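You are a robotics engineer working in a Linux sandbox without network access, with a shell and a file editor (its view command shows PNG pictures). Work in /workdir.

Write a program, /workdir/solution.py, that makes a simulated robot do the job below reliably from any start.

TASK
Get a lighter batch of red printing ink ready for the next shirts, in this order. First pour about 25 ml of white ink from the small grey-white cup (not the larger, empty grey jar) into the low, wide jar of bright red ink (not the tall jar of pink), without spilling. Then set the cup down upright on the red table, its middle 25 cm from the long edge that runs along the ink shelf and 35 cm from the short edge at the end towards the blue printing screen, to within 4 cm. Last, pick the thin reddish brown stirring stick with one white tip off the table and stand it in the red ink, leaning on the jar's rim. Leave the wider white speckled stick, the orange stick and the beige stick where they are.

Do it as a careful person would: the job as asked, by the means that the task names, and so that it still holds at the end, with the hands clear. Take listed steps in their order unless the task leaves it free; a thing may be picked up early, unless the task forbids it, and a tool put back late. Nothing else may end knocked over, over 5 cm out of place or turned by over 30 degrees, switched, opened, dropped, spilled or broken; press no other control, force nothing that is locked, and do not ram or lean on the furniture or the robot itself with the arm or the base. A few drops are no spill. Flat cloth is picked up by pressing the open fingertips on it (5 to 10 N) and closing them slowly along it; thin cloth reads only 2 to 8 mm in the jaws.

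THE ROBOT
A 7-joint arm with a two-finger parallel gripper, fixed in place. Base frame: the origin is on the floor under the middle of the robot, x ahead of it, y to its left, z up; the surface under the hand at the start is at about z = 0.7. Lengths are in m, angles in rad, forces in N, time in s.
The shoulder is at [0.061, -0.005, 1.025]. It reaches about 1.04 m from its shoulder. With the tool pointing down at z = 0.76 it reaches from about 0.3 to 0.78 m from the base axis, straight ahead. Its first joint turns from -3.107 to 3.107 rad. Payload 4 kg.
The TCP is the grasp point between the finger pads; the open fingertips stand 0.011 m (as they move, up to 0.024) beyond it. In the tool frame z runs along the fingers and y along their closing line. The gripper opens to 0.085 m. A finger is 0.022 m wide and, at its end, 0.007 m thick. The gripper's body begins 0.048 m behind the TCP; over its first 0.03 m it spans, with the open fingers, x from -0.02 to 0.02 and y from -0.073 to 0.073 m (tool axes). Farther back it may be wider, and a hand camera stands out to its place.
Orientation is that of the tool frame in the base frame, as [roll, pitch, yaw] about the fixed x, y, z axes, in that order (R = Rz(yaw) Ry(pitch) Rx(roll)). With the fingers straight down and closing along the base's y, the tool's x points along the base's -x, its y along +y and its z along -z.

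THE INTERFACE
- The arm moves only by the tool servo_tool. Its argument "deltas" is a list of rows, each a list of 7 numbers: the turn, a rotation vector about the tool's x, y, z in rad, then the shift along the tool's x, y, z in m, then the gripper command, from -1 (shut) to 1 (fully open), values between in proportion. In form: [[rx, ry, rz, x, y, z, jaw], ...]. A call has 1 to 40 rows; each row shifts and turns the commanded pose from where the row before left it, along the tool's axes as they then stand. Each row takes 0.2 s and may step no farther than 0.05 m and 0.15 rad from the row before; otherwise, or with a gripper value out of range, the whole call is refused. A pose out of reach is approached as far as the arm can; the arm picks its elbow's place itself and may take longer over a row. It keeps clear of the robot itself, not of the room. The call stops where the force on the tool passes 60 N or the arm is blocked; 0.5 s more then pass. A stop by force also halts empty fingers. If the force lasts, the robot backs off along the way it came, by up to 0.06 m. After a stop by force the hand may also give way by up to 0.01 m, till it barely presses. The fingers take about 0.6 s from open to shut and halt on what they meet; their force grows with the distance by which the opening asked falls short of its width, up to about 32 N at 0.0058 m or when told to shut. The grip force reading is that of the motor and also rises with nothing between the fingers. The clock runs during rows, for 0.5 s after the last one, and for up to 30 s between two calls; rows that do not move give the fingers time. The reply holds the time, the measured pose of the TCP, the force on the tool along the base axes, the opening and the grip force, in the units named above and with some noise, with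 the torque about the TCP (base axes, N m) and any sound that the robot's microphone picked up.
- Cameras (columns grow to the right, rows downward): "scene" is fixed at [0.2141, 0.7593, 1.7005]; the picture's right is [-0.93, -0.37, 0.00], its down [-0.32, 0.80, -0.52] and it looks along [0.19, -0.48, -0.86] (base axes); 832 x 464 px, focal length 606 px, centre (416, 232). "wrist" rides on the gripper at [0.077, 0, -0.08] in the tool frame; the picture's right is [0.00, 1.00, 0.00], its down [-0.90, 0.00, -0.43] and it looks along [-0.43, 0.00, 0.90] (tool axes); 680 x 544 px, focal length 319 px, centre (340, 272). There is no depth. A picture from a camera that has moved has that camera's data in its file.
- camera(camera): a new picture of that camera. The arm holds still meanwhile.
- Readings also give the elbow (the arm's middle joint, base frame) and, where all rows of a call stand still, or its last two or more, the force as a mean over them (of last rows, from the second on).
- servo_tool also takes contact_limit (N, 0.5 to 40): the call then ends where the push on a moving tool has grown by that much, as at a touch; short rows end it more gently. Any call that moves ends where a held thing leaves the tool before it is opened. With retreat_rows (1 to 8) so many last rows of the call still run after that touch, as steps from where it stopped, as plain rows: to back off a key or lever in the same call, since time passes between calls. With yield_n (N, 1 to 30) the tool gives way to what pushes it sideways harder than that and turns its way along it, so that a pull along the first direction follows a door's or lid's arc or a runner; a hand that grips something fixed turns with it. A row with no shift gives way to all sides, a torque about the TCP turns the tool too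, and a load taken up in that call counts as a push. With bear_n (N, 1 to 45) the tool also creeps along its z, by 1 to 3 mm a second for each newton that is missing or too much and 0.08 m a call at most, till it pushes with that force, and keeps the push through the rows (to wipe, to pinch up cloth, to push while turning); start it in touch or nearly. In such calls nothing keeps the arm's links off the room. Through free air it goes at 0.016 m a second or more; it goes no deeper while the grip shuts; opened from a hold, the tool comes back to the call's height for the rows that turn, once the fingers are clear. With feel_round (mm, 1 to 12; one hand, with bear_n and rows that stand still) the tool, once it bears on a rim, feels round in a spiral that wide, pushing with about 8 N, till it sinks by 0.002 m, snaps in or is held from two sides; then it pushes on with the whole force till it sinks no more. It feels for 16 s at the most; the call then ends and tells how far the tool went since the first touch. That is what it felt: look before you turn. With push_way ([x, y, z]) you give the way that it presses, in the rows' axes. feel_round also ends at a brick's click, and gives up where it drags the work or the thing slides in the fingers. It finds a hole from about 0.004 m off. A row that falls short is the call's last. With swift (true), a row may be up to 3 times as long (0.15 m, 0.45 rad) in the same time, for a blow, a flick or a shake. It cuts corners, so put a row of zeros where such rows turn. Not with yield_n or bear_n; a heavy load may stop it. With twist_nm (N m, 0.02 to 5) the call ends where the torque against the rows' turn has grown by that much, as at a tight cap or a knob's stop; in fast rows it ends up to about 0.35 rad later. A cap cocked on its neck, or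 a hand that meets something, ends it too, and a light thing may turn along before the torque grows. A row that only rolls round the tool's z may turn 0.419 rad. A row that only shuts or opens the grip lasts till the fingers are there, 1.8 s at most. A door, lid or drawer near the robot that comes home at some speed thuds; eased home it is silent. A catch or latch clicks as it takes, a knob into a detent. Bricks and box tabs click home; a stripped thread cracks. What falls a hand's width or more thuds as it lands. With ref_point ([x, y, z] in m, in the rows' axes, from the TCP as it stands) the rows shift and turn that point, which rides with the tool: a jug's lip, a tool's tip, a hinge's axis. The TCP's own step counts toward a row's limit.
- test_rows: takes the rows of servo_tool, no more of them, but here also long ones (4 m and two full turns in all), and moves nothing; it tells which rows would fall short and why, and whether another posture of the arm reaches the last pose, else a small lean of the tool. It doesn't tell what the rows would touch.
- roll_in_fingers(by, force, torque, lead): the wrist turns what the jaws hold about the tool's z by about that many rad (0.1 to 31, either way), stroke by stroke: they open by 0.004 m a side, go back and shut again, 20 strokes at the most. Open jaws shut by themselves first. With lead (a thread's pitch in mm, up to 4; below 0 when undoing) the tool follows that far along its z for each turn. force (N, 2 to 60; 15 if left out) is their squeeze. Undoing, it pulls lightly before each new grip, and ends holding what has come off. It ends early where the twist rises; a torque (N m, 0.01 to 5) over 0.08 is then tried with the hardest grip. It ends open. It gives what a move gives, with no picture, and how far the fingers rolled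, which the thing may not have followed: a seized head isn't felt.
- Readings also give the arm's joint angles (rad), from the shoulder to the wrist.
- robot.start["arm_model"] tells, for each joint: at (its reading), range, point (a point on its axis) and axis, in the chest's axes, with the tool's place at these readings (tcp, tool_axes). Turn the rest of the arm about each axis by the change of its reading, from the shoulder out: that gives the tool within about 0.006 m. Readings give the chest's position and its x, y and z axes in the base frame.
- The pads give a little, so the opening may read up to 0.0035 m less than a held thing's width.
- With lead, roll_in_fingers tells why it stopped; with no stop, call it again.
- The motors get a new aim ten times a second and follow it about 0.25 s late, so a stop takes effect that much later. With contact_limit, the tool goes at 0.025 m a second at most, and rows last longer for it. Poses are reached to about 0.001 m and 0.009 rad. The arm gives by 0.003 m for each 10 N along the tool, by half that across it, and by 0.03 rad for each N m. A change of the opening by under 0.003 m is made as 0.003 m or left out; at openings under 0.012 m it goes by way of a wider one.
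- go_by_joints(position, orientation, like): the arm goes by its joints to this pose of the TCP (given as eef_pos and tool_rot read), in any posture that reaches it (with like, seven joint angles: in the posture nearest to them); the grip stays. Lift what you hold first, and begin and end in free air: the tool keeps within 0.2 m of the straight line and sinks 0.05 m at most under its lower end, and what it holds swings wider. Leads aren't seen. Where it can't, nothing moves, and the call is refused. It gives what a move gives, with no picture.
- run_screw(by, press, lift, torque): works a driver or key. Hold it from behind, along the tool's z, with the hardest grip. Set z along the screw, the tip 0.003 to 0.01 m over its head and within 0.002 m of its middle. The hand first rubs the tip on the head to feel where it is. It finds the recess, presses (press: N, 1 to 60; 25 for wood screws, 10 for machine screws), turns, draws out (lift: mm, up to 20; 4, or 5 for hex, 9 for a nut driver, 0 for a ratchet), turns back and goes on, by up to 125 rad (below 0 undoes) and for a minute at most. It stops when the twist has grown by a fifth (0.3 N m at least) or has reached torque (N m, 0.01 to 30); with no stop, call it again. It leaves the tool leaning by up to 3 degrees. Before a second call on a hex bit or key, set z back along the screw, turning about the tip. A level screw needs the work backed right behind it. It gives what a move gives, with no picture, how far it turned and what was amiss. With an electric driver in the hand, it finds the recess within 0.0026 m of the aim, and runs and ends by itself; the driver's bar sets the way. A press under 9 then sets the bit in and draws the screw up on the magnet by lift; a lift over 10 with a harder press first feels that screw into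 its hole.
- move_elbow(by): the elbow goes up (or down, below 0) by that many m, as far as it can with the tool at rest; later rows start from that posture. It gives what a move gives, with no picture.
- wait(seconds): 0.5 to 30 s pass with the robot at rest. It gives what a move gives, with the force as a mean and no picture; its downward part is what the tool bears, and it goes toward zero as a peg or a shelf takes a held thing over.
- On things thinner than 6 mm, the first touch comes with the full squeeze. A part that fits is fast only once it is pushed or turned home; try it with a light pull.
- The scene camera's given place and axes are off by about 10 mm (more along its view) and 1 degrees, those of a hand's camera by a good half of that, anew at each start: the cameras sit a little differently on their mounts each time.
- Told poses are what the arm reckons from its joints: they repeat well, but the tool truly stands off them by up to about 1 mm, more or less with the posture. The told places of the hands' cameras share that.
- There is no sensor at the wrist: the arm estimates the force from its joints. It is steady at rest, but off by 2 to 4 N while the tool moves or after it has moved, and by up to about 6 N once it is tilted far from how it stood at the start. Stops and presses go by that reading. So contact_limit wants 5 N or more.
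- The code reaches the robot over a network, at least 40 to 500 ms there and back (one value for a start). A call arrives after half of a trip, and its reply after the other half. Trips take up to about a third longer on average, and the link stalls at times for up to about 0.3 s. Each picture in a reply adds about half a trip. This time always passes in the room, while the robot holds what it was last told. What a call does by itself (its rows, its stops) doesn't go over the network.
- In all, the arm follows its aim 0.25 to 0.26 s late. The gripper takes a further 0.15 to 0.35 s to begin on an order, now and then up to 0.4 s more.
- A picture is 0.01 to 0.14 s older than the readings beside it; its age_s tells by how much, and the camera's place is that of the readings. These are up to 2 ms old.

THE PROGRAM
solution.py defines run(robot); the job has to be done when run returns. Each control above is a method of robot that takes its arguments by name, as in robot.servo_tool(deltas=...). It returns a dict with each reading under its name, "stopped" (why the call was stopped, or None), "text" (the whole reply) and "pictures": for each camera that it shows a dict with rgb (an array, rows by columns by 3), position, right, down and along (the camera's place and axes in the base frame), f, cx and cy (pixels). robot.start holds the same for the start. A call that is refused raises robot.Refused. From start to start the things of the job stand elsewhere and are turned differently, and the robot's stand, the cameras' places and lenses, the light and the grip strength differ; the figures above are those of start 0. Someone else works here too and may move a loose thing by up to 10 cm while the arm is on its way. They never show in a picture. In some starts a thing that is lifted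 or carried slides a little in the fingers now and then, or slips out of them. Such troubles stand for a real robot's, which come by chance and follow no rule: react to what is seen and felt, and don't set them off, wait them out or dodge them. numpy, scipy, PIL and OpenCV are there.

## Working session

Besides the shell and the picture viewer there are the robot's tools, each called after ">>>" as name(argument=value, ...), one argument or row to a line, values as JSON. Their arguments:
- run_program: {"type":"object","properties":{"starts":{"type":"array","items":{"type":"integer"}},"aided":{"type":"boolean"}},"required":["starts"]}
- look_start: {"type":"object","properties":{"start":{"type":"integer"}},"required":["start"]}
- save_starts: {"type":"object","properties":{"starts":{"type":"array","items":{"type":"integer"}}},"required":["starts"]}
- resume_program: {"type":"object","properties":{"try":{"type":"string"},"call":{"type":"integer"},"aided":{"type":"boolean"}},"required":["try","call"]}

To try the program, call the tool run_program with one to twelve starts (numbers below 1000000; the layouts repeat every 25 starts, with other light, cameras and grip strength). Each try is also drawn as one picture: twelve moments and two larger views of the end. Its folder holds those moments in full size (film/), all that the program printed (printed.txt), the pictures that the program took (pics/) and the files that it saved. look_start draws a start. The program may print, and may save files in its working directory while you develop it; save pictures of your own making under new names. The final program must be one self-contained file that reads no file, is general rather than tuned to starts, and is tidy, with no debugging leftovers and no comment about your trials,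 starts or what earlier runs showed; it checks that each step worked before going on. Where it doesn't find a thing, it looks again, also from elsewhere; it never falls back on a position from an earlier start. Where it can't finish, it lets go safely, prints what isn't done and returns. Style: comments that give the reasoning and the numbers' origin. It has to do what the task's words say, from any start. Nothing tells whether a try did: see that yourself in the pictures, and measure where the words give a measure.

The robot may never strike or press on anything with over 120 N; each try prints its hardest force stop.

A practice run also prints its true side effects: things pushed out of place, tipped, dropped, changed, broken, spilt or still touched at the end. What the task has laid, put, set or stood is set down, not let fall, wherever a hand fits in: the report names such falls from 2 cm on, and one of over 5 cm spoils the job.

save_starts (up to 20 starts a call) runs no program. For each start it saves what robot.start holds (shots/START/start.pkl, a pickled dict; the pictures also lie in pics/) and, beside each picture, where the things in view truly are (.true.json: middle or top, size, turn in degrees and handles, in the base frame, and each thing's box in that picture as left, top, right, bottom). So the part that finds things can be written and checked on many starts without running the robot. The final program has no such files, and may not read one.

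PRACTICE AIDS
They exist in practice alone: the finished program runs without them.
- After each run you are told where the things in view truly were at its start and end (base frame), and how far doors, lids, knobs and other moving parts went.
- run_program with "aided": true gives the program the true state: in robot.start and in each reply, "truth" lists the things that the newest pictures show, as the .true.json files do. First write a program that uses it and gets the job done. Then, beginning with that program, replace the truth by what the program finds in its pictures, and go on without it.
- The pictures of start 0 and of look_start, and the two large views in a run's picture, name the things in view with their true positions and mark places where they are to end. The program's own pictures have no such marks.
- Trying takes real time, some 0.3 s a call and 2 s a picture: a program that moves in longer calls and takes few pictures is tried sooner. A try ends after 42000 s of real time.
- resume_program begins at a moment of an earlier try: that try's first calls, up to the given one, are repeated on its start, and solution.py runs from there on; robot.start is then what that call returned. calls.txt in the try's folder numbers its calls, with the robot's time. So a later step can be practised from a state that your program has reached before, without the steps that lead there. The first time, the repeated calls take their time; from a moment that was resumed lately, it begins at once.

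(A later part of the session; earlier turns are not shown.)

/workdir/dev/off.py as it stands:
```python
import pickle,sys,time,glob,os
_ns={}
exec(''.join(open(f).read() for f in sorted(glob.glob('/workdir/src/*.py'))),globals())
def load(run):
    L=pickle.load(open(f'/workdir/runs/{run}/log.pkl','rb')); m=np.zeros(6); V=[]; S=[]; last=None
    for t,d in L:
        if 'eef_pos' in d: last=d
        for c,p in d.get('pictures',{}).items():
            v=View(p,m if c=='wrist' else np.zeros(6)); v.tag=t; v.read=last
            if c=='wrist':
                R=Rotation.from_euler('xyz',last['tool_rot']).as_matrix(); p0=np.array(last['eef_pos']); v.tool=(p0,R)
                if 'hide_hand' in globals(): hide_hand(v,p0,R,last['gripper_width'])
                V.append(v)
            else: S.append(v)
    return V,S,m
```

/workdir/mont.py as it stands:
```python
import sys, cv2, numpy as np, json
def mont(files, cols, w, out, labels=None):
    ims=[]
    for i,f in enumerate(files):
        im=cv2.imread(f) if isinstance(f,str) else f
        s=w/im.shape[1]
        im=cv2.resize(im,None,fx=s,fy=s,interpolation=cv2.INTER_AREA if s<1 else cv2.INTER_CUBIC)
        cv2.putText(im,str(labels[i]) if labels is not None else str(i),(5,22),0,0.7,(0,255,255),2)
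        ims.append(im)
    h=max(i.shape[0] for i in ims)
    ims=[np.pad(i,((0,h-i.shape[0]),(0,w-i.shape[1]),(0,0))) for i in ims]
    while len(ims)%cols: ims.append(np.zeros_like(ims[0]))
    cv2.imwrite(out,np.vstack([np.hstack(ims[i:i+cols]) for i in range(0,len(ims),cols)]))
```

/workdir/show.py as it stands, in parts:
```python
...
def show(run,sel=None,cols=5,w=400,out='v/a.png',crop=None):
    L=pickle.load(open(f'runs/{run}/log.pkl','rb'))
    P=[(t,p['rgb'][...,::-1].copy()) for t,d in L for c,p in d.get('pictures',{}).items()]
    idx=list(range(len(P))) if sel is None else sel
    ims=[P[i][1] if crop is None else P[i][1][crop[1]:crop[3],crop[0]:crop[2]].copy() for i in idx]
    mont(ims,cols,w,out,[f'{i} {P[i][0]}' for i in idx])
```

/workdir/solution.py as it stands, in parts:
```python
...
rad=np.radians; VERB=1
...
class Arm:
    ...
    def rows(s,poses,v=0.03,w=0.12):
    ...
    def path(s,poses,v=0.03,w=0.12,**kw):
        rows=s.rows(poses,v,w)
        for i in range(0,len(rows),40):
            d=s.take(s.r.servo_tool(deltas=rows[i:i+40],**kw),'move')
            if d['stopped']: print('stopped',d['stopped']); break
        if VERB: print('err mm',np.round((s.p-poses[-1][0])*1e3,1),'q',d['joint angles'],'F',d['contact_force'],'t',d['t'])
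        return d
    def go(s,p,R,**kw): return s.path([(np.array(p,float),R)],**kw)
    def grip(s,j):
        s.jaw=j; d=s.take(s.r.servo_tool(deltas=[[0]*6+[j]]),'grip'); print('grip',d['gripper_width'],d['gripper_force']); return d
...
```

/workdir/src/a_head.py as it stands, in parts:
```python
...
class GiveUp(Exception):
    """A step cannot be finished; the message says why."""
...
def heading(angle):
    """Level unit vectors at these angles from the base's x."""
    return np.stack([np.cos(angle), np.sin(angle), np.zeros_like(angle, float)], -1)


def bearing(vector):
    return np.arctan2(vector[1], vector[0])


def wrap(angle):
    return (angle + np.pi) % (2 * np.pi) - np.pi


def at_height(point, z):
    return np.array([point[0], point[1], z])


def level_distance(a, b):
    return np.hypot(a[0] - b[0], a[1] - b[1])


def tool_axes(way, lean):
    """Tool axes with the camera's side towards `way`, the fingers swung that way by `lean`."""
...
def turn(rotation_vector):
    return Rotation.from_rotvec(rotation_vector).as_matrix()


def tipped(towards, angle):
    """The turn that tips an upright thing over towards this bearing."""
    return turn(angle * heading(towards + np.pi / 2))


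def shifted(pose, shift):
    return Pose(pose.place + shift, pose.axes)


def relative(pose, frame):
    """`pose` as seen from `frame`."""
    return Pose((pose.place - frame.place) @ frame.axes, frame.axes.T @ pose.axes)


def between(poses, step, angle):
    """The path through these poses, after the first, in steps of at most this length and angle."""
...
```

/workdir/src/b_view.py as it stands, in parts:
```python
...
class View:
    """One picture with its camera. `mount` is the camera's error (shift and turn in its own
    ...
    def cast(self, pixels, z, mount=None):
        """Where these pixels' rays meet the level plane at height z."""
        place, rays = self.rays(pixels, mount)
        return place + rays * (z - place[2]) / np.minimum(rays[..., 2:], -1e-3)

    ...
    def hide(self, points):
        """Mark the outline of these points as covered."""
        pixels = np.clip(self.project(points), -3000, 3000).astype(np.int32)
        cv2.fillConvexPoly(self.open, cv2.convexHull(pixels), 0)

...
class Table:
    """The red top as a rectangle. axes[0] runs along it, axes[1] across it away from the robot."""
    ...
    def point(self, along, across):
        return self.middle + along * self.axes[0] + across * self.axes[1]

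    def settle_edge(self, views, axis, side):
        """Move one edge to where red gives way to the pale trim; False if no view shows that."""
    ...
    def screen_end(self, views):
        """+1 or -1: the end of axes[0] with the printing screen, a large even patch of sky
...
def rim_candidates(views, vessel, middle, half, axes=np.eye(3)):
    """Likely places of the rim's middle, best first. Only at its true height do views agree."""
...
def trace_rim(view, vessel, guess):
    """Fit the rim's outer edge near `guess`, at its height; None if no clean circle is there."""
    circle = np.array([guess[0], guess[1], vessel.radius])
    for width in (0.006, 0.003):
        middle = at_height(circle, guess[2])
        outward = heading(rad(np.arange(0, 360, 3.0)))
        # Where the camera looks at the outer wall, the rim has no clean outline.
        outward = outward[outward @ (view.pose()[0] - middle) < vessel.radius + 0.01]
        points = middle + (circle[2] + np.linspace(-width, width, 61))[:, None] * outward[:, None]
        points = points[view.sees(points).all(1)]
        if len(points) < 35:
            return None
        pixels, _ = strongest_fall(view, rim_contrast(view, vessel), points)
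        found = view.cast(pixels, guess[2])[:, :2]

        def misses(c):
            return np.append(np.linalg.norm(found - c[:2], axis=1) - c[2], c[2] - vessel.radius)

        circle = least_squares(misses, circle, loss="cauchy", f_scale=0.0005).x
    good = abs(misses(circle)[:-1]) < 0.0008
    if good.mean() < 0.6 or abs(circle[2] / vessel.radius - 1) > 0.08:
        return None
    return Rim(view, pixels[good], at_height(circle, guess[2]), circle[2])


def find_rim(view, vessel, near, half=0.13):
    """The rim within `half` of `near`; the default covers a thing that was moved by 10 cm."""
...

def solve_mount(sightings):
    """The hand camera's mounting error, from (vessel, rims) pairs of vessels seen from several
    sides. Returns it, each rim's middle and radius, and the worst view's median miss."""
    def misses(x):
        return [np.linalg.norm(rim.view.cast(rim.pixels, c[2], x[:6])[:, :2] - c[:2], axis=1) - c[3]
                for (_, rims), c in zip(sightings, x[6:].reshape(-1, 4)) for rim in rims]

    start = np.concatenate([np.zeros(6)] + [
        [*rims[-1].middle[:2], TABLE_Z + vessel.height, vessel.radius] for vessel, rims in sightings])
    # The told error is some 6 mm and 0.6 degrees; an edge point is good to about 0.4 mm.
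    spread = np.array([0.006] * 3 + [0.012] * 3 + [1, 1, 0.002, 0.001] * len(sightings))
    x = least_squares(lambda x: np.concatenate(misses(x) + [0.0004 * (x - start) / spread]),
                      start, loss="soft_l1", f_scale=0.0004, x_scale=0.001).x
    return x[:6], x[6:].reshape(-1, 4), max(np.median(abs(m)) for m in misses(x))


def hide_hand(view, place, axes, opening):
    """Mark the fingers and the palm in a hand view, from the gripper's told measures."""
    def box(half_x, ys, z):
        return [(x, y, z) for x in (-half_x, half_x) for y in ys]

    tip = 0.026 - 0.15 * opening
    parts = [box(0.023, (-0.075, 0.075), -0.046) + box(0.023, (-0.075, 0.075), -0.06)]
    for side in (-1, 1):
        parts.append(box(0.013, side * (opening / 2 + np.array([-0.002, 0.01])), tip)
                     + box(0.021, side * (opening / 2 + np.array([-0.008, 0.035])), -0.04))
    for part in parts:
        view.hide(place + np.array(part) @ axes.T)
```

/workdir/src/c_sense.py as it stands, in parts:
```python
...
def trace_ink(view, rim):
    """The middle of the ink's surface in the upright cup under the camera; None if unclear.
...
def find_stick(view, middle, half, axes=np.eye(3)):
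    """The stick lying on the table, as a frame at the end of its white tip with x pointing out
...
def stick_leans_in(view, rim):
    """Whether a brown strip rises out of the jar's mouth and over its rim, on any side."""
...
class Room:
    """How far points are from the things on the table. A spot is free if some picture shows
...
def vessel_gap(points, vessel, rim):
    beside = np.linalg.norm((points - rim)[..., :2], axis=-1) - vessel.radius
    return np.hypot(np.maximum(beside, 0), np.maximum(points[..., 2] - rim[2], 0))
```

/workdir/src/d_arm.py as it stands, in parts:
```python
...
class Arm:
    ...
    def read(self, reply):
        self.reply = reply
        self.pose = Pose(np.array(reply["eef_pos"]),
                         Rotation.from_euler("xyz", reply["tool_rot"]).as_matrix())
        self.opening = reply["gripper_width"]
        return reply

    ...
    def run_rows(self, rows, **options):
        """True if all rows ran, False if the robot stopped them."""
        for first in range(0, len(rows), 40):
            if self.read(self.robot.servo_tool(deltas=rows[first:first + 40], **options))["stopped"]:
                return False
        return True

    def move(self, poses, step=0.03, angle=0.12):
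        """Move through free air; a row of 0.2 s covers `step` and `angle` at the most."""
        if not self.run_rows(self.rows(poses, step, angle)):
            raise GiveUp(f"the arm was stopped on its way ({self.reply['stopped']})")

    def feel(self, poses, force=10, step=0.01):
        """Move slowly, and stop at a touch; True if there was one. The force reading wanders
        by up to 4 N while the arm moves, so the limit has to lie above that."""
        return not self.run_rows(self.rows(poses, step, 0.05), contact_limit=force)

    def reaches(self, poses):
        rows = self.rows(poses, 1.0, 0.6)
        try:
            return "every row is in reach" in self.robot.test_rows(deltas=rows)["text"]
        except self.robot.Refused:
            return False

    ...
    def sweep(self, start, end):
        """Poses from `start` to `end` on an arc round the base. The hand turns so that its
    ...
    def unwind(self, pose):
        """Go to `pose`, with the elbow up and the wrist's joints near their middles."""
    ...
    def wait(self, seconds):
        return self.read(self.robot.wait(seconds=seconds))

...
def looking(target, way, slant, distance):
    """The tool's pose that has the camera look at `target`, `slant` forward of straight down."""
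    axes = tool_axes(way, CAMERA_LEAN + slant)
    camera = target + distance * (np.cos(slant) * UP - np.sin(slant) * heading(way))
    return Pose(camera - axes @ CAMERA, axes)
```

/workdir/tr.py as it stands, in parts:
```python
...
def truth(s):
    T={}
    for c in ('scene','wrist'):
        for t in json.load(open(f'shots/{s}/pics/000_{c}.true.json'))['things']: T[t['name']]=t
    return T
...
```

```bash
cd /workdir && cat > src/e_job.py <<'E'


# ---------------------------------------------------------------- the job

# Leaning by 40 degrees, the palm stays behind the cup, and the hand ends as far the other
# way when the cup is tipped. The pads sit just under the rim.
GRASP_LEAN = rad(40)
GRASP_DEPTH = 0.017
CARRY_HEIGHT = 0.11            # clears the red jar by 2.5 cm
# Foot near the far wall, shaft on the near rim: 0.127 m of the stick lie inside the jar, which
# is more than half, so it rests. The grip has to be outside of the jar.
STICK_FOOT = 0.042
STICK_SLOPE = np.arctan2(JAR.height - JAR_FLOOR, STICK_FOOT + JAR_BORE)
STICK_GRIP = 0.16

CUP_BALLS = np.array([(*(0.034 * heading(a) - depth * UP), 0.008)
                      for a in rad(np.arange(0, 360, 30.0)) for depth in (0.007, 0.047, 0.087)])
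STICK_BALLS = np.array([(-s, 0, 0.002, 0.007) for s in np.linspace(0.005, 0.21, 15)])


class Job:
    def __init__(self, robot):
        self.robot = robot
        self.arm = Arm(robot)
        self.views = []            # pictures with an empty hand
        self.rims = {}             # vessel: the middle of its rim, as last seen standing
        self.load = None           # CUP, "stick" or None
        self.hold = None           # the tool's pose in the load's frame
        self.poured = 0.0
        self.to_do = ["pouring the white ink", "setting the cup down", "standing the stick in the ink"]

    # ------------------------------------------------------------ looking

    def look(self):
        view = self.arm.look()
        if self.load is CUP:
            rim, axes = self.load_pose()
            ring = CUP.radius * 1.08 * heading(rad(np.arange(0, 360, 15.0))) @ axes.T
            view.hide(rim + ring)
        elif self.load is None:
            self.views.append(view)
        return view

    def fan_pose(self, azimuth, lean=GRASP_LEAN):
        """High over everything on the table, half way out; a held cup stays upright."""
        return Pose(at_height(0.49 * heading(azimuth), 1.19), tool_axes(azimuth, lean))

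    def fan(self):
        """Four pictures that cover the whole table between them."""
        azimuths = self.towards_table + rad([-54, -18, 18, 54])
        if wrap(bearing(self.arm.pose.place) - self.towards_table) > 0:
            azimuths = azimuths[::-1]
        views = []
        for azimuth in azimuths:
            self.arm.move(self.arm.sweep(self.arm.pose, self.fan_pose(azimuth)))
            views.append(self.look())
        return views

    def look_at(self, target, swing=0.0, slant=rad(8), distance=0.28):
        """A close picture with an empty hand, which stays higher than anything on the table."""
        way = bearing(target) + swing
        pose = looking(target, way, slant, distance)
        # Far out, the hand has to lean away from the robot to get there.
        while self.arm.stretch([pose]) > 0.02 and slant < rad(35):
            slant, swing = slant + rad(4), swing * 0.9
            pose = looking(target, bearing(target) + swing, slant, distance)
        pose = Pose(at_height(pose.place, max(pose.place[2], TABLE_Z + 0.27)), pose.axes)
        self.rise(TABLE_Z + 0.27)
        self.arm.move(self.arm.sweep(self.arm.pose, pose))
        return self.look()

    def rise(self, z):
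        if self.arm.pose.place[2] < z - 0.005:
            self.arm.move([Pose(at_height(self.arm.pose.place, z), self.arm.pose.axes)], step=0.02)

    def search(self, vessel, views):
        """Take the vessel's place from pictures of the whole table."""
        found = rim_candidates(views, vessel, self.table.middle, self.table.half, self.table.axes)
        if found and found[0][0] > 0.4:
            self.rims[vessel] = found[0][1]
            return True
        return False

    def search_again(self, vessel):
        self.rise(self.fan_pose(0).place[2] - 0.15)
        if not self.search(vessel, self.fan()):
            raise GiveUp(f"the {vessel.name} does not stand anywhere in view")

    def see(self, vessel, view):
        """Take the vessel's place from this picture; how far it is from the last, None if unseen."""
        rim = find_rim(view, vessel, self.rims[vessel])
        if rim is None:
            return None
        moved = level_distance(rim.middle, self.rims[vessel])
        self.rims[vessel] = rim.middle
        return moved

    def locate(self, vessel):
        """A fresh fix on the vessel from above, with an empty hand; returns the picture."""
        for attempt in range(3):
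            view = self.look_at(self.rims[vessel], swing=rad((0, 35, -35)[attempt]))
            if self.see(vessel, view) is not None:
                return view
            self.search_again(vessel)
        raise GiveUp(f"the {vessel.name}'s rim cannot be made out")

    def survey(self):
        start = self.robot.start["pictures"]
        self.views.append(self.arm.view(start["wrist"]))
        azimuth = bearing(self.arm.pose.place)
        try:
            self.towards_table = bearing(Table([View(start["scene"], np.zeros(6)), *self.views]).middle)
        except GiveUp:
            self.towards_table = azimuth
        self.arm.unwind(self.fan_pose(azimuth))
        views = self.fan()
        self.table = Table(views)
        self.towards_table = bearing(self.table.middle)
        for vessel in (CUP, JAR):
            if not self.search(vessel, views):
                self.search_again(vessel)
        self.calibrate()
        self.find_spot()
        self.map_room()

    def calibrate(self):
        """Solve for the hand camera's mounting error from views all round both vessels."""
        sightings = {CUP: [], JAR: []}
        for attempt in range(3):
            new = self.views[:] if attempt == 0 else []
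            for vessel in (JAR, CUP):
                for swing in (-60, 0, 60):
                    new.append(self.look_at(self.rims[vessel], rad(swing), rad(-10 * (swing == 0))))
                    if self.see(vessel, new[-1]) is None and swing == 0:
                        self.search_again(vessel)
            for vessel, rims in sightings.items():
                rims += filter(None, (find_rim(view, vessel, self.rims[vessel], 0.03) for view in new))
            # Sightings from before a vessel was moved do not fit in; the worst go one by one.
            while min(map(len, sightings.values())) >= 4:
                mount, circles, misses = solve_mount(sightings)
                vessel = max(misses, key=lambda v: max(misses[v]))
                if max(misses[vessel]) < 0.0008:
                    self.arm.mount[:] = mount
                    self.rims = circles
                    return
                del sightings[vessel][np.argmax(misses[vessel])]
        raise GiveUp("the views of the cup and the jar do not agree")

    def find_spot(self):
        """Where the cup is to stand. The shelf lies along the edge away from the robot."""
        table = self.table = Table(self.views)
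        end = table.screen_end(self.views)
        for side in (1, -1, 0.7, -0.7):
            if not end:
                corner = table.point(side * (table.half[0] + 0.25), table.half[1])
                self.arm.move(self.arm.sweep(self.arm.pose, self.fan_pose(bearing(corner), rad(65))))
                end = table.screen_end([self.look()])
        if not end:
            raise GiveUp("the blue printing screen is not in view")
        for axis, side, aim in ((0, end, (end, 0)), (1, 1, (-0.3, 1))):
            if not table.settle_edge(self.views, axis, side):
                self.look_at(table.point(*table.half * aim), slant=rad(30), distance=0.55)
                if not table.settle_edge(self.views, axis, side):
                    raise GiveUp("the table's edges cannot be made out")
        self.spot = table.point(end * (table.half[0] + TABLE_HANDLE - FROM_SCREEN_EDGE),
                                table.half[1] - FROM_SHELF_EDGE)

    def map_room(self):
        self.room = Room(self.table, self.views, [(rim, v.radius) for v, rim in self.rims.items()])

    # ------------------------------------------------------------ planning

    def load_pose(self):
        axes = self.arm.pose.axes @ self.hold.axes.T
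        return Pose(self.arm.pose.place - axes @ self.hold.place, axes)

    def carrying(self, place, axes):
        """The tool's pose that puts the load's frame here."""
        return Pose(place + axes @ self.hold.place, axes @ self.hold.axes)

    def clearance(self, poses, but=None):
        """The least gap between the hand or its load and the things around, along these poses."""
        balls = HAND
        if self.load:
            own = CUP_BALLS if self.load is CUP else STICK_BALLS
            balls = np.vstack([HAND, np.column_stack([(own[:, :3] - self.hold.place) @ self.hold.axes,
                                                      own[:, 3]])])
        points = np.array([p.place + balls[:, :3] @ p.axes.T
                           for p in poses[:1] + between(poses, 0.02, 0.15)])
        gaps = [self.room.gap(points)] + [vessel_gap(points, vessel, rim) for vessel, rim
                                          in self.rims.items() if vessel not in (but, self.load)]
        return (np.min(gaps, axis=0) - balls[:, 3]).min()

    def route(self, goal):
        """Up, across at the lowest height that is clear, and down: what is carried low falls little."""
        for level in TABLE_Z + np.array([0, 0.23, 0.27, 0.31, 0.36]):
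            across = self.arm.sweep(*(Pose(at_height(p.place, max(p.place[2], level)), p.axes)
                                      for p in (self.arm.pose, goal)))
            if self.clearance(across) > 0.015:
                break
        return across + [goal]

    def choose(self, options, what, but=None):
        """Of (cost, poses, label) options, the one with room to spare that the arm can follow.
        More than 3 cm of room gains nothing; costs are in the same measure."""
        ranked = []
        for cost, poses, label in options:
            stretch = self.arm.stretch(poses)
            room = self.clearance(poses, but) if stretch < 0.05 else -1
            if room > 0:
                ranked.append((cost + stretch - min(room, 0.03), len(ranked), poses, label))
        for *_, poses, label in sorted(ranked)[:25]:
            if self.arm.reaches(self.route(poses[0]) + poses[1:]):
                return poses, label
        raise GiveUp(f"there is no room or no reach to {what}")

    def ways(self, place, widest=120):
        """Bearings for the hand at this place, each with a small cost for being turned aside."""
        return [(0.006 * swing ** 2, bearing(place) + swing)
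                for swing in rad(np.arange(-widest, widest + 1, 10.0))]

    def travel(self, goal):
        self.arm.move(self.route(goal), *((0.02, 0.1) if self.load else (0.03, 0.12)))
        if self.arm.reply["elbow"][2] < self.arm.shoulder[2] + 0.1:
            self.arm.read(self.robot.move_elbow(by=0.2))

    # ------------------------------------------------------------ the cup

    def grasp_poses(self, rim, way):
        """Above, behind and at the grasp. The last stretch is level, so that the cup's round
        wall meets the pads gently if it is off the middle."""
        grasp = Pose(rim - GRASP_DEPTH * UP, tool_axes(way, GRASP_LEAN))
        behind = shifted(grasp, -0.035 * heading(way))
        return [shifted(behind, CARRY_HEIGHT * UP), behind, grasp]

    def take_cup(self):
        for _ in range(5):
            self.locate(CUP)
            rim = self.rims[CUP]
            options = []
            for cost, way in self.ways(rim):
                poses = self.grasp_poses(rim, way)
                options.append((cost, poses + [shifted(poses[2], CARRY_HEIGHT * UP)], way))
            (above, behind, _, _), way = self.choose(options, "take the cup", but=CUP)
            self.travel(above)
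            if not self.still_there(CUP):
                continue
            if self.arm.feel([behind]) or not self.still_there(CUP):
                self.arm.move([above], step=0.015)
                continue
            _, behind, grasp = self.grasp_poses(self.rims[CUP], way)
            if not self.arm.feel([behind, grasp], step=0.005) and self.close_on_cup():
                return
            self.let_go_of_cup()
        raise GiveUp("the cup could not be taken")

    def still_there(self, vessel):
        moved = self.see(vessel, self.look())
        return moved is not None and moved < 0.006

    def close_on_cup(self):
        """Grip and lift; False if the cup did not come along."""
        self.arm.grip(2 * CUP.radius - 0.006)
        way = bearing(self.arm.pose.axes[:, 0])
        self.load, self.hold = CUP, relative(self.arm.pose, Pose(self.rims[CUP], turn(way * UP)))
        for lift in (0, 0.02, CARRY_HEIGHT - 0.02):
            if lift and not self.carry([shifted(self.arm.pose, lift * UP)], 0.01):
                return False
            if not self.check_cup():
                return False
        return True

    def carry(self, poses, step=0.02, angle=0.1):
        """Move with the load; False if it left the fingers."""
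        if self.arm.run_rows(self.arm.rows(poses, step, angle)):
            return True
        self.arm.wait(1)
        if self.arm.reply["gripper_force"] > 8:
            raise GiveUp("the arm was stopped while it carried something")
        return False

    def check_cup(self):
        """Measure how the upright cup sits in the fingers, and its ink; False if it is gone."""
        if self.arm.opening < 2 * CUP.radius - 0.005:
            return False
        view = self.arm.look()
        guess, axes = self.load_pose()
        for drop in (0, 0.006, 0.012):
            found = trace_rim(view, CUP, guess - drop * UP)
            if found:
                # The rim's size in the picture tells how far under the camera it is.
                camera = view.pose()[0]
                rim = camera + (found.middle - camera) * CUP.radius / found.radius
                self.ink = trace_ink(view, rim)
                self.hold = relative(self.arm.pose, Pose(rim, axes))
                return True
        return False

    def let_go_of_cup(self):
        if self.load is CUP:
            self.rims[CUP] = at_height(self.load_pose().place, TABLE_Z + CUP.height)
        self.load = None
        self.arm.grip(FULL_OPENING)
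        back = shifted(self.arm.pose, -0.035 * heading(bearing(self.arm.pose.axes[:, 0])))
        self.arm.move([back], step=0.007)
        self.arm.move([shifted(back, CARRY_HEIGHT * UP)], step=0.02)

    def pour_poses(self, way, side, tilts):
        """The cup tipped about its lip, which stays over the jar's middle, as low as leaves
        14 mm between the cup's wall or foot and the jar's rim."""
        towards = heading(way + side)
        poses = []
        for tilt in tilts:
            tip = tipped(way + side, tilt)
            rise = max(0, min(CUP.height * np.cos(tilt), JAR_BORE / np.tan(tilt + 1e-6)))
            lip = self.rims[JAR] + (rise + 0.014) * UP - 0.005 * towards
            poses.append(self.carrying(lip - CUP.radius * tip @ towards, tip @ turn(way * UP)))
        return poses

    def before_jar(self, way):
        """From here the camera sees the whole jar over the upright cup."""
        place = at_height(self.rims[JAR] - 0.14 * heading(way), TABLE_Z + CUP.height + CARRY_HEIGHT)
        return self.carrying(place, turn(way * UP))

    def plan_pour(self):
        """The hand's bearing, and how far aside from it the cup tips. Tipping aside keeps the
        wrist nearer to the robot when the jar stands far out."""
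        options = [(cost + 0.01 * abs(side),
                    [self.before_jar(way)] + self.pour_poses(way, side, rad(np.arange(0, 91, 15.0))),
                    (way, side))
                   for cost, way in self.ways(self.rims[JAR]) for side in rad([0, -20, 20, -40, 40])]
        return self.choose(options, "pour", but=JAR)[1]

    def reach_jar(self):
        """Bring the cup in front of the jar, as it stands now. Returns the plan for the pour."""
        for _ in range(8):
            if self.load is not CUP:
                self.take_cup()
            way, side = self.plan_pour()
            if not self.carry(self.route(self.before_jar(way))) or not self.check_cup():
                self.let_go_of_cup()
                continue
            moved = self.see(JAR, self.look())
            if moved is None:
                self.search_again(JAR)
            elif moved < 0.01:
                return way, side
        raise GiveUp("the cup could not be brought to the jar")

    def pour(self):
        way, side = self.reach_jar()

    def cup_down_poses(self, spot, way):
        standing = self.carrying(at_height(spot, TABLE_Z + CUP.height), turn(way * UP))
        back = shifted(standing, -0.035 * heading(way))
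        return [shifted(standing, CARRY_HEIGHT * UP), standing, back, shifted(back, CARRY_HEIGHT * UP)]

    def lower_cup(self, spot, way):
        """Lower the cup until the table bears it, and let go."""
        standing = self.cup_down_poses(spot, way)[1]
        if self.carry([shifted(standing, 0.025 * UP)], 0.015) and self.check_cup():
            standing = self.cup_down_poses(spot, way)[1]
            self.arm.feel([shifted(standing, 0.01 * UP), shifted(standing, -0.008 * UP)], 6, 0.003)
        self.let_go_of_cup()

    def set_cup_down(self):
        for _ in range(4):
            if self.load is not CUP:
                self.take_cup()
            # The spot is given to within 4 cm; half of that may be spent on keeping clear.
            spots = [self.spot] + list(self.spot + 0.02 * heading(rad(np.arange(0, 360, 60.0))))
            options = [(cost + level_distance(spot, self.spot), self.cup_down_poses(spot, way), (spot, way))
                       for spot in spots for cost, way in self.ways(spot, 90)]
            poses, (spot, way) = self.choose(options, "set the cup down")
            if self.carry(self.route(poses[0])) and self.check_cup():
                self.lower_cup(spot, way)
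            else:
                self.let_go_of_cup()
            self.locate(CUP)
            if level_distance(self.rims[CUP], self.spot) < 0.025:
                return
        raise GiveUp("the cup does not stand on its spot")

    # ------------------------------------------------------------ the stick

    def search_stick(self, views):
        for view in reversed(views):
            stick = find_stick(view, self.table.middle, self.table.half, self.table.axes)
            if stick:
                return stick
        return None

    def see_stick(self, near, view):
        return find_stick(view, near.place, 0.2)

    def take_stick(self):
        stick = self.search_stick(self.views)
        for _ in range(5):
            if not stick:
                self.rise(self.fan_pose(0).place[2] - 0.15)
                stick = self.search_stick(self.fan())
                continue
            way = bearing(stick.axes[:, 0])
            grasp = Pose(stick.place - STICK_GRIP * heading(way) + 0.03 * UP, tool_axes(way, 0))
            # A little forward of the grasp, and leaning, the camera sees the whole stick.
            self.travel(looking(stick.place - 0.08 * heading(way), way, 0, 0.25))
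            seen = self.see_stick(stick, self.look())
            moved = not seen or np.linalg.norm(seen.place - stick.place) > 0.015
            stick = seen
            if not moved and self.pinch_stick(stick):
                return
        raise GiveUp("the stick could not be taken")

    def pinch_stick(self, stick):
        way = bearing(stick.axes[:, 0])
        ready = Pose(stick.place - STICK_GRIP * heading(way) + 0.04 * UP, tool_axes(way, 0))
        self.arm.grip(0.03)
        self.travel(shifted(ready, 0.1 * UP))
        self.arm.move([ready], step=0.015)
        # The stick is only 4 mm thick, so the table's height is felt, not reckoned.
        self.arm.feel([shifted(ready, -0.03 * UP)], 7, 0.003)
        touch = self.arm.pose
        self.arm.move([shifted(touch, 0.004 * UP)], step=0.004)
        self.arm.grip(0)
        self.load, self.hold = "stick", relative(self.arm.pose, Pose(
            at_height(self.arm.pose.place + STICK_GRIP * heading(way), TABLE_Z), stick.axes))
        self.arm.look()
        if self.carry([shifted(self.arm.pose, 0.1 * UP)], 0.01) and self.arm.opening > STICK_WIDTH / 2:
            self.arm.look()
            return True
        self.load = None
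        self.arm.grip(FULL_OPENING)
        return False

    def stick_poses(self, way, roll):
        """High over the jar; tip just over the floor; tip at the far wall and shaft 2 mm over the rim."""
        foot = at_height(self.rims[JAR], self.rims[JAR][2] - JAR.height + JAR_FLOOR)

        def pose(forward, up, slope):
            axes = tipped(way, slope) @ turn(way * UP) @ turn([roll, 0, 0])
            return self.carrying(foot + forward * heading(way) + up * UP, axes)

        steep = STICK_SLOPE + rad(10)
        rest = pose(STICK_FOOT, 0.002, STICK_SLOPE)
        return [pose(0.02, 0.12, steep), pose(0.02, 0.008, steep), rest,
                shifted(rest, -0.04 * rest.axes[:, 2])]

    def stand_stick(self):
        for _ in range(4):
            self.locate(JAR)
            self.take_stick()
            options = [(0.2 * cost + 0.02 * abs(roll), self.stick_poses(way, roll), (way, roll))
                       for cost, way in self.ways(self.rims[JAR], 140) for roll in rad([0, -25, 25])]
            (above, inside, rest, away), _ = self.choose(options, "stand the stick in the jar", but=JAR)
            self.carry(self.route(above))
            self.arm.look()
            self.arm.feel([inside, rest], step=0.005)
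            self.arm.look()
            self.arm.grip(0.03)
            self.load = None
            self.arm.move([away, shifted(away, 0.05 * UP)], step=0.01)
            self.arm.grip(FULL_OPENING)
            if stick_leans_in(self.locate(JAR), self.rims[JAR]):
                return
            raise GiveUp("the stick does not lean in the jar")

    # ------------------------------------------------------------ all of it

    def do(self):
        self.survey()
        for step in (self.pour, self.set_cup_down, self.stand_stick):
            step()
            self.to_do.pop(0)


def run(robot):
    job = Job(robot)
    try:
        job.do()
    except (GiveUp, robot.Refused) as trouble:
        print(f"Stopped: {trouble}. Not done: {', '.join(job.to_do)}.")
E
python - <<'E'
p='/workdir/src/b_view.py'; s=open(p).read()
a=s.index('def solve_mount'); b=s.index('def hide_hand')
s=s[:a]+'''def solve_mount(sightings):
    """The hand camera's mounting error, from each vessel's rims as seen from several sides.
    Returns it, and for each vessel its rim's middle and the median miss of each sighting."""
    def misses(x):
        return {vessel: [np.linalg.norm((rim.view.cast(rim.pixels, c[2], x[:6]) - c[:3])[:, :2], axis=1) - c[3]
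                         for rim in rims]
                for (vessel, rims), c in zip(sightings.items(), x[6:].reshape(-1, 4))}

    start = np.concatenate([np.zeros(6)] + [[*rims[-1].middle[:2], TABLE_Z + vessel.height, vessel.radius]
                                            for vessel, rims in sightings.items()])
    # The told error is some 6 mm and 0.6 degrees; an edge point is good to about 0.4 mm.
    spread = np.array([0.006] * 3 + [0.012] * 3 + [1, 1, 0.002, 0.001] * len(sightings))
    x = least_squares(lambda x: np.concatenate(sum(misses(x).values(), []) + [0.0004 * (x - start) / spread]),
                      start, loss="soft_l1", f_scale=0.0004, x_scale=0.001).x
    return (x[:6], dict(zip(sightings, x[6:].reshape(-1, 4)[:, :3])),
            {vessel: [np.median(abs(m)) for m in each] for vessel, each in misses(x).items()})


'''+s[b:]
s=s.replace("abs(circle[2] / vessel.radius - 1) > 0.08","abs(circle[2] / vessel.radius - 1) > 0.1")
open(p,'w').write(s)
E
cat > dev/wrap.py <<'E'


# ================= development only
import pickle, time, traceback, sys
class Rec:
    def __init__(s, robot):
        s._r = robot; s.start = robot.start; s.Refused = robot.Refused; s.log = [('start', robot.start)]; s.t = 0
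    def __getattr__(s, name):
        f = getattr(s._r, name)
        def call(**kw):
            st = [x.name for x in traceback.extract_stack()[:-1] if x.name not in ('call', 'run', 'do', '<module>', 'wrapped', 'run_rows')]
            tag = '/'.join(st[-4:])
            try: d = f(**kw)
            except s._r.Refused as e:
                print('REFUSED', name, tag, str(e)[:200]); raise
            s.t = d.get('t', s.t)
            if name == 'test_rows':
                if 'every row' not in d['text']: print('  test_rows:', d['text'][:160].replace('\n', ' '))
            else:
                d = dict(d); d['call'] = (name, kw); s.log.append((tag, d))
            if d.get('stopped'): print(f'[{s.t}] stop in {tag}:', d['stopped'][:90], d.get('eef_pos'))
            if 'sound' in d.get('text', '').lower(): print(f'[{s.t}] SOUND', tag, [l for l in d['text'].split('\n') if 'sound' in l.lower()])
            return d
        return call
def trace(cls, name, show):
    f = getattr(cls, name)
    def wrapped(self, *a, **k):
        t0 = time.process_time(); r = f(self, *a, **k)
        try: print(f'[{self.robot.t}] {name} ({time.process_time()-t0:.1f}s):', show(self, r, *a, **k))
        except Exception as e: print('trace failed', name, repr(e))
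        return r
    setattr(cls, name, wrapped)
mm = lambda v: np.round(np.array(v, float) * 1e3, 1).tolist()
def true_of(job, name):
    for _, d in reversed(job.robot.log):
        for t in d.get('truth') or []:
            if t['name'] == name and not (name == 'stirring stick' and abs(t['size'][2] - 0.215) > 0.001): return t
TN = {CUP: 'white mixing cup', JAR: 'red ink jar'}
def err(job, v):
    t = true_of(job, TN[v]); return mm(job.rims[v] - [*t['centre'][:2], 0.7 + v.height]) if t else mm(job.rims[v])
trace(Job, 'calibrate', lambda j, r: ('mount', mm(j.arm.mount[:3]), np.round(np.degrees(j.arm.mount[3:]), 2).tolist(), err(j, CUP), err(j, JAR)))
def spot_show(j, r):
    tb = true_of(j, 'folding table')
    if not tb: return mm(j.spot)
    y = rad(tb['yaw']); o = j.spot - tb['top']
    return 'uv', mm([o @ heading(y), o @ heading(y + np.pi / 2)]), 'half', mm(j.table.half)
trace(Job, 'find_spot', spot_show)
trace(Job, 'map_room', lambda j, r: len(j.views))
trace(Job, 'see', lambda j, r, v, view: (v.name, None if r is None else mm(r), err(j, v)))
trace(Job, 'search', lambda j, r, v, views: (v.name, r, err(j, v) if r else None))
def choose_show(j, r, options, what, but=None):
    lab = r[1]; lab = lab if isinstance(lab, tuple) else (lab,)
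    az = bearing(r[0][1].place)
    return what, [np.round(np.degrees(l)) if np.ndim(l) == 0 else mm(l - j.spot) for l in lab], 'az', round(np.degrees(az)), 'room', mm(j.clearance(r[0], but)), 'stretch', mm(j.arm.stretch(r[0]))
trace(Job, 'choose', choose_show)
def cup_show(j, r):
    if not r: return r, j.arm.opening
    p = j.load_pose(); t = true_of(j, TN[CUP])
    return 'hold', mm(j.hold.place), 'ink', None if j.ink is None else mm((j.ink - p.place) @ p.axes), 'w', j.arm.opening, j.arm.reply['gripper_force'], t and (mm(p.place - 0.047 * p.axes[:, 2] - t['centre']), t['tilt'])
trace(Job, 'check_cup', cup_show)
def stick_show(j, r, *a):
    t = true_of(j, 'stirring stick')
    return r and (mm(r.place - 0.1075 * r.axes[:, 0] - (t['centre'] if t else 0)), round(np.degrees(bearing(r.axes[:, 0])), 1), t and t['yaw'])
trace(Job, 'search_stick', stick_show); trace(Job, 'see_stick', stick_show)
trace(Job, 'pinch_stick', lambda j, r, s: (r, j.arm.opening, j.hold and mm(j.hold.place)))
_run = run
def run(robot):
    rec = Rec(robot)
    try: _run(rec)
    except Exception: traceback.print_exc(file=sys.stdout)
    finally:
        print('end at', rec.t, 'calls', len(rec.log)); pickle.dump(rec.log, open('log.pkl', 'wb'))
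E
cat > mk.sh <<'E'
#!/bin/bash
# mk.sh [extra dev files]: build solution.py
cd /workdir; cat src/*.py "$@" > solution.py; python -m py_compile solution.py && wc -l solution.py
E
chmod +x mk.sh; ./mk.sh dev/wrap.py
cat > t10.py <<'E'
import sys; sys.path.insert(0,'dev')
from off import *
from mont import mont
ims=[]
for run in sorted(os.listdir('runs')):
    if not run.startswith('007') or run.endswith('6'): continue
    V,S,m=load(run); T=pickle.load(open(f'runs/{run}/truth.pkl','rb'))
    sight={ves:[r for r in [find_rim(v,ves,at_height(tr,0.7+ves.height)) for v in V] if r] for ves,tr in ((CUP,T['cup']),(JAR,T['jar']))}
    m[:],c,ms=solve_mount(sight); print(run,{k.name:np.round(np.array(v)*1e3,2).tolist() for k,v in ms.items()})
    tb=Table(V[:5]); t0=time.time()
    for v in V:
        s=find_stick(v,tb.middle,tb.half,tb.axes)
        if s: print('  stick',v.tag,np.round((s.place-0.1075*s.axes[:,0]-T['stick'])[:2]*1e3,1),round(np.degrees(wrap(bearing(s.axes[:,0])-bearing(T['V']))),1))
    print(time.time()-t0); t0=time.time()
    R=Room(tb,V,[(c[v],v.radius) for v in c]); print(time.time()-t0)
    H=((R.distance==0)*np.arange(1,R.distance.shape[2]+1)).max(-1)
    ims.append(cv2.applyColorMap(np.clip(H.T[::-1]*10,0,255).astype(np.uint8),cv2.COLORMAP_JET))
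    for v in V[5:8]:
        r=find_rim(v,CUP,c[CUP]); i=trace_ink(v,r.middle); print('  ink',None if i is None else np.round((i-r.middle)*1e3,1))
mont(ims,3,600,'v/a.png')
E
python t10.py
```

```text
1206 solution.py
007_start1 {'cup': [0.27, 0.25, 0.16, 0.09, 0.13, 0.16, 0.25], 'red jar': [0.57, 0.3, 0.17, 0.17, 0.18, 0.22]}
  stick start [-1.5 -1. ] 0.1
  stick cam survey [-1.7 -1.2] 0.1
  stick cam stick [-1.7 -0.6] 0.1
0.9802079200744629
0.21195054054260254
  ink [ -3.7   1.4 -28.4]
  ink [-1.1 -1.8 -8.4]
  ink [ -0.1   0.3 -58.4]
007_start3 {'cup': [0.14, 0.35, 0.15, 0.21, 0.11], 'red jar': [0.24, 0.58, 0.26, 0.17, 0.5, 0.21, 0.63, 0.18]}
  stick cam survey [ 1.8 -2.9] -0.0
  stick cam cup [ 0.4 -2.3] 0.4
  stick cam stick [-0.3 -2.6] -0.2
0.8959236145019531
0.2005155086517334
  ink [ -1.7   3.6 -25.6]
  ink [-2.4  0.8 -8.6]
  ink [  0.1  -0.2 -60.5]
007_start4 {'cup': [0.19, 0.25, 0.13, 0.19, 0.15, 0.12], 'red jar': [0.44, 0.35, 0.29, 0.26, 0.14, 0.17]}
  stick cam survey [-2.5 -0.6] -0.1
  stick cam survey [-1.6  0.2] 0.0
  stick cam survey [-2.2 -1.1] 0.2
  stick cam stick [-1.5 -0.2] -0.0
0.7406327724456787
0.1795191764831543
  ink [ -3.    2.3 -31.2]
  ink [-1.7 -1.5 -8.2]
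  ink [ -0.1   0.2 -60.1]
007_start8 {'cup': [0.2, 0.14, 0.1, 0.11, 0.13], 'red jar': [0.22, 0.34, 0.31, 0.34, 0.15, 0.2, 0.14]}
  stick start [-1.3  1. ] 0.4
  stick cam survey [-1.2  0. ] 0.0
  stick cam survey [-1.5  0.8] 0.5
  stick cam cup [-1.4  0.4] 0.4
  stick cam cup [-1.7  0.9] 0.3
  stick cam stick [-0.7  0.4] 0.1
0.8417277336120605
0.19421744346618652
  ink [ -3.6   0.7 -25.6]
  ink [-2.  -1.2 -8.6]
  ink [-0.6 -1.  -9.9]
007_start9 {'cup': [0.17, 0.45, 0.2, 0.09, 0.09, 0.11, 0.13], 'red jar': [0.33, 0.22, 0.27, 0.15, 0.12, 0.15, 0.15]}
  stick start [ 1.8 -0.8] 0.1
  stick cam survey [ 1.8 -0.4] 0.0
  stick cam survey [1.4 0.5] -0.1
  stick cam stick [ 1.  -0.3] 0.0
0.7949769496917725
0.18945074081420898
  ink [ -3.2   1.4 -27.8]
  ink [-1.2 -1.8 -8.5]
  ink [ -0.   -0.  -59.6]
```

View /workdir/v/a.png

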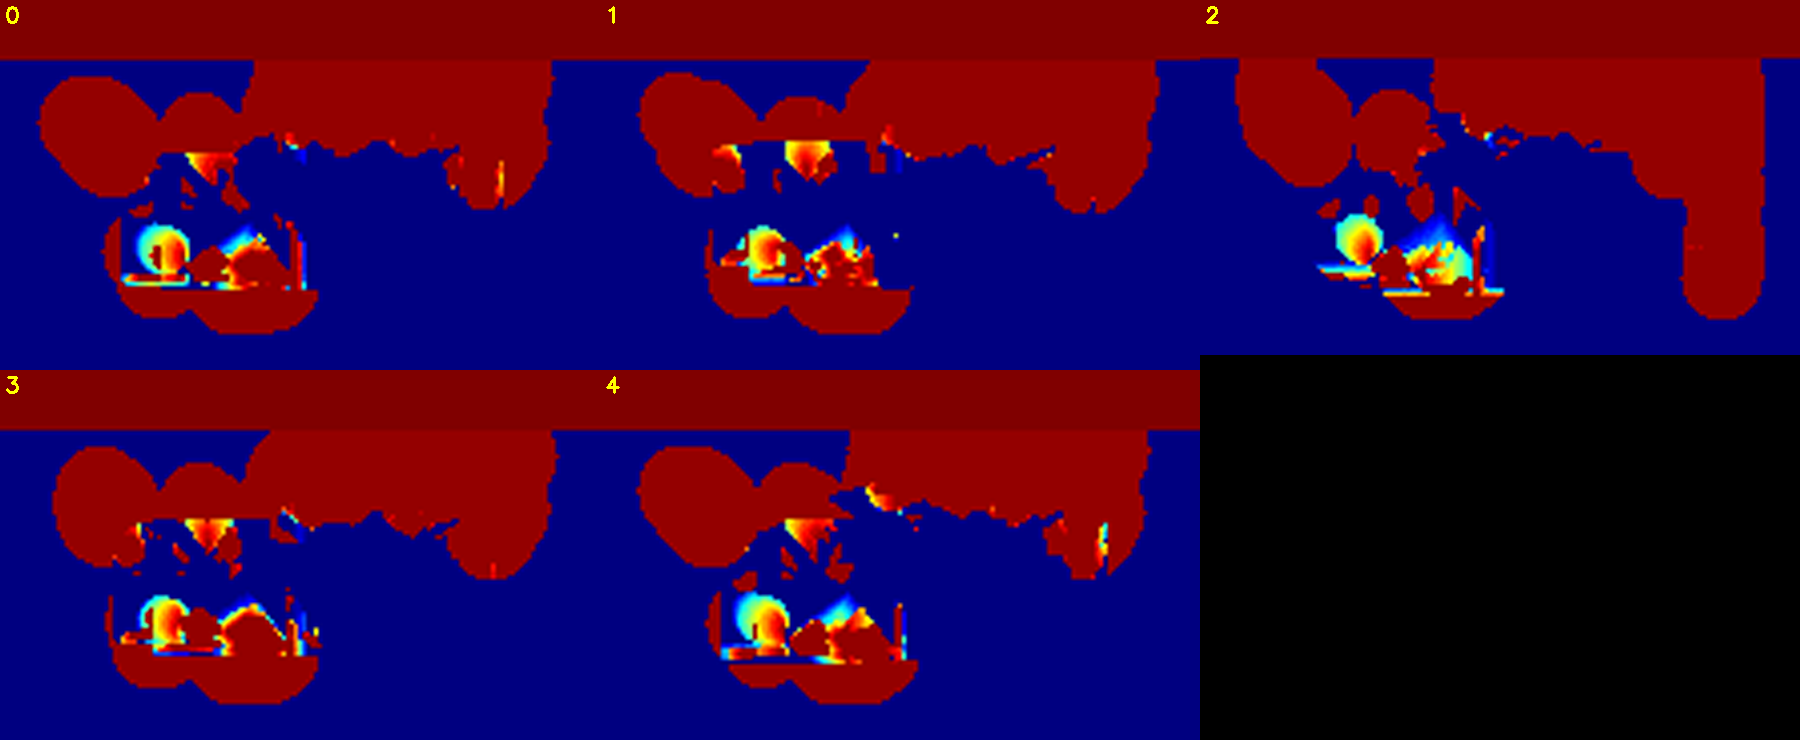

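>>> run_program(
  starts=[1,4,6],
  aided=true,
)

```text
start 1: the program ran to its end; ended at 184 s after 103 calls; force stops 0; side effects: none; picture: runs/008_start1/film.png
truly, at the start (base frame, m): white mixing cup middle [0.342, 0.516, 0.747], turned -41.0 degrees; red ink jar middle [0.418, 0.387, 0.743], turned -141.0 degrees; folding table top [0.403, 0.332, 0.7], turned -45.0 degrees; stirring stick middle [0.476, 0.108, 0.702], turned -45.0 degrees
truly, at the end (base frame, m): white mixing cup middle [0.571, 0.326, 0.747], turned -159.0 degrees; red ink jar middle [0.418, 0.387, 0.743], turned -141.0 degrees; stirring stick middle [0.504, 0.058, 0.702], turned -47.0 degrees; oil pouch middle [0.739, 0.197, 0.802], turned -45.0 degrees
 (0.0s): ('take the cup', [np.float64(117.0)], 'az', 54, 'room', 18.8, 'stretch', 0.0)
[84.9] see (0.0s): ('cup', 0.4, [-1.8, 0.6, 0.0])
[90.3] see (0.0s): ('cup', 0.2, [-1.6, 0.5, 0.0])
[95.7] check_cup (0.8s): ('hold', [-1.0, -1.8, -15.5], 'ink', [1.4, -0.7, -56.4], 'w', 0.0796, 16.1, ([-1.7, 0.4, -0.8], 0))
[97.9] check_cup (0.8s): ('hold', [-1.2, -1.3, -15.1], 'ink', [1.5, -0.7, -56.1], 'w', 0.0796, 16.7, ([-1.8, 0.4, -0.6], 0))
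[102.3] check_cup (0.8s): ('hold', [-1.0, -1.7, -15.3], 'ink', [1.3, -0.5, -56.2], 'w', 0.0796, 16.7, ([-2.2, 0.6, -0.7], 0))
[102.3] choose (0.0s): ('pour', [np.float64(93.0), np.float64(20.0)], 'az', 38, 'room', 18.2, 'stretch', 0.0)
[107.8] check_cup (0.8s): ('hold', [-1.0, -1.5, -14.8], 'ink', [0.2, 0.3, -56.0], 'w', 0.0796, 16.5, ([-1.2, 1.3, -1.6], 0))
[107.8] see (0.0s): ('red jar', 1.5, [-1.2, 1.1, -1.9])
[107.8] choose (0.1s): ('set the cup down', [[-10.0, -17.3, 0.0], np.float64(-0.0)], 'az', 30, 'room', 0.5, 'stretch', 0.0)
[118.0] check_cup (0.8s): ('hold', [0.3, 0.5, -14.7], 'ink', [0.3, -0.9, -53.0], 'w', 0.0796, 17.1, ([0.3, 0.5, -1.6], 0))
[121.8] check_cup (0.9s): ('hold', [0.3, -0.2, -15.0], 'ink', [0.3, -0.7, -53.0], 'w', 0.0796, 16.5, ([-0.5, 0.5, -1.7], 0))
[126.1] stop in _run_code/set_cup_down/lower_cup/feel: stopped in row 12: the force on the tool changed by as much as was asked; the commanded po [0.5727, 0.3268, 0.7789]
[136.4] see (0.0s): ('cup', 2.5, [-1.0, 0.6, 0.0])
[138.9] see (0.0s): ('red jar', 0.9, [-1.2, 0.3, -1.9])
[138.9] search_stick (1.2s): ([-2.9, 1.1, -2.0], np.float64(45.3), -45.0)
[143.7] see_stick (0.0s): ([-1.8, -1.1, -2.0], np.float64(45.1), -45.0)
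[153.7] stop in stand_stick/take_stick/pinch_stick/feel: stopped in row 9: the force on the tool changed by as much as was asked; the commanded pos [0.4376, 0.069, 0.7237]
[163.4] pinch_stick (0.0s): (False, 0.0852, [-160.0, -0.0, 28.0])
[165.3] see_stick (0.0s): ([-1.2, -0.7, -2.0], np.float64(43.8), -46.0)
[167.2] see_stick (0.0s): ([-1.4, -1.5, -2.0], np.float64(43.6), -46.0)
[176.9] stop in stand_stick/take_stick/pinch_stick/feel: stopped in row 8: the force on the tool changed by as much as was asked; the commanded pos [0.4643, 0.0205, 0.7238]
[182.1] stop in stand_stick/take_stick/pinch_stick/carry: stopped in row 3: the held thing left the tool; the commanded pose is now the measured one [0.4643, 0.0207, 0.7483]
Stopped: the arm was stopped while it carried something. Not done: standing the stick in the ink.
end at 183.8 calls 100

start 4: the program ran to its end; ended at 51 s after 23 calls; force stops 0; side effects: none; picture: runs/008_start4/film.png
truly, at the start (base frame, m): white mixing cup middle [0.566, 0.543, 0.747], turned 36.0 degrees; red ink jar middle [0.68, 0.412, 0.743], turned 73.0 degrees; folding table top [0.615, 0.332, 0.7], turned -45.0 degrees; stirring stick middle [0.688, 0.108, 0.702], turned -45.0 degrees
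truly, at the end (base frame, m): white mixing cup middle [0.566, 0.543, 0.747], turned 36.0 degrees; red ink jar middle [0.68, 0.412, 0.743], turned 73.0 degrees; folding table top [0.615, 0.332, 0.7], turned -45.0 degrees; stirring stick middle [0.688, 0.108, 0.702], turned -45.0 degrees; red jar top [0.68, 0.412, 0.704], turned 73.0 degrees; pink jar middle [0.682, 0.619, 0.778], turned -45.0 degrees; empty grey jar middle [0.479, 0.713, 0.766], turned -45.0 degrees; stirring stick middle [0.778, 0.577, 0.811], turned 179.0 degrees; green jar middle [0.778, 0.561, 0.78], turned -45.0 degrees; sponge middle [0.309, 0.429, 0.718]; paper sheet middle [0.327, 0.429, 0.7], its own corners [[0.238, 0.349, 0.7], [0.388, 0.325, 0.7], [0.417, 0.509, 0.7], [0.267, 0.533, 0.7]], 100% lying open; open mixing tub middle [0.223, 0.612, 0.748], turned -45.0 degrees; blue jar middle [0.879, 0.518, 0.778], turned -45.0 degrees
truly, parts that move: sprayer trigger turns from 0 (shut) to 20 (open) degrees: -0 at the start, -0 to -0 on the way, -0 at the end
[22.7] search (0.4s): ('cup', True, [1.9, 7.3, 0.0])
[22.7] search (0.4s): ('red jar', True, [4.1, 4.4, 0.0])
[30.1] see (0.0s): ('red jar', 2.4, [3.3, 2.1, 0.0])
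[33.1] see (0.0s): ('red jar', 4.9, [-0.9, 4.7, 0.0])
[36.4] see (0.0s): ('red jar', 4.6, [-4.8, 2.5, 0.0])
[40.9] see (0.0s): ('cup', 3.5, [1.5, 3.9, 0.0])
[43.8] see (0.0s): ('cup', 4.0, [-2.3, 5.1, 0.0])
[47.0] see (0.0s): ('cup', 5.1, [-6.2, 1.8, 0.0])
[47.0] calibrate (0.5s): ('mount', [6.4, 0.9, 3.7], [-0.37, -0.41, 0.14], [-1.4, -0.1, -0.4], [-0.8, -0.7, -0.4])
[47.0] find_spot (0.4s): ('uv', [116.8, 140.9], 'half', [591.1, 308.2])
[47.0] map_room (0.2s): 11
[51.0] see (0.0s): ('cup', 0.3, [-1.3, -0.4, -0.4])
Stopped: there is no room or no reach to take the cup. Not done: pouring the white ink, setting the cup down, standing the stick in the ink.
end at 51.0 calls 24

start 6: the program ran to its end; ended at 63 s after 31 calls; force stops 0; side effects: none; picture: runs/008_start6/film.png
truly, at the start (base frame, m): white mixing cup middle [0.592, 0.132, 0.747], turned -8.0 degrees; red ink jar middle [0.498, -0.067, 0.743], turned 147.0 degrees; folding table top [0.47, -0.1, 0.7], turned -90.0 degrees; stirring stick middle [0.362, -0.31, 0.702], turned -90.0 degrees; red jar top [0.498, -0.067, 0.704], turned 147.0 degrees; oil pouch middle [0.612, -0.433, 0.802], turned -90.0 degrees; stirring stick middle [0.74, -0.256, 0.757], turned -131.0 degrees
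truly, at the end (base frame, m): white mixing cup middle [0.592, 0.132, 0.747], turned -8.0 degrees; red ink jar middle [0.498, -0.067, 0.743], turned 147.0 degrees; stirring stick middle [0.362, -0.31, 0.702], turned -90.0 degrees; red jar top [0.498, -0.067, 0.704], turned 147.0 degrees; pink jar middle [0.72, 0.056, 0.778], turned -90.0 degrees; empty grey jar middle [0.643, 0.265, 0.766], turned -90.0 degrees; stirring stick middle [0.758, -0.043, 0.811], turned 134.0 degrees; green jar middle [0.747, -0.053, 0.78], turned -90.0 degrees; spray head middle [0.65, 0.51, 0.788], turned -90.0 degrees; blue jar middle [0.788, -0.155, 0.778], turned -90.0 degrees
[22.4] search (0.4s): ('cup', True, [-7.3, -3.9, 0.0])
[22.4] search (0.4s): ('red jar', False, None)
[36.4] search (0.4s): ('red jar', True, [-9.8, -2.2, 0.0])
[41.2] see (0.0s): ('red jar', 8.2, [-5.6, 4.8, 0.0])
[44.3] see (0.0s): ('red jar', 7.5, [-7.9, -2.4, 0.0])
[47.4] see (0.0s): ('red jar', 7.3, [-2.6, -7.4, 0.0])
[51.9] see (0.0s): ('cup', 6.9, [-6.8, 3.0, 0.0])
[54.9] see (0.0s): ('cup', 7.3, [-6.1, -4.3, 0.0])
[57.9] see (0.0s): ('cup', 7.3, [0.5, -7.3, 0.0])
[57.9] calibrate (0.6s): ('mount', [-1.9, -4.4, 3.6], [0.45, -0.17, 0.12], [-0.3, -0.1, -1.3], [-0.8, -0.4, -0.0])
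Stopped: the table's edges cannot be made out. Not done: pouring the white ink, setting the cup down, standing the stick in the ink.
end at 63.0 calls 32
```

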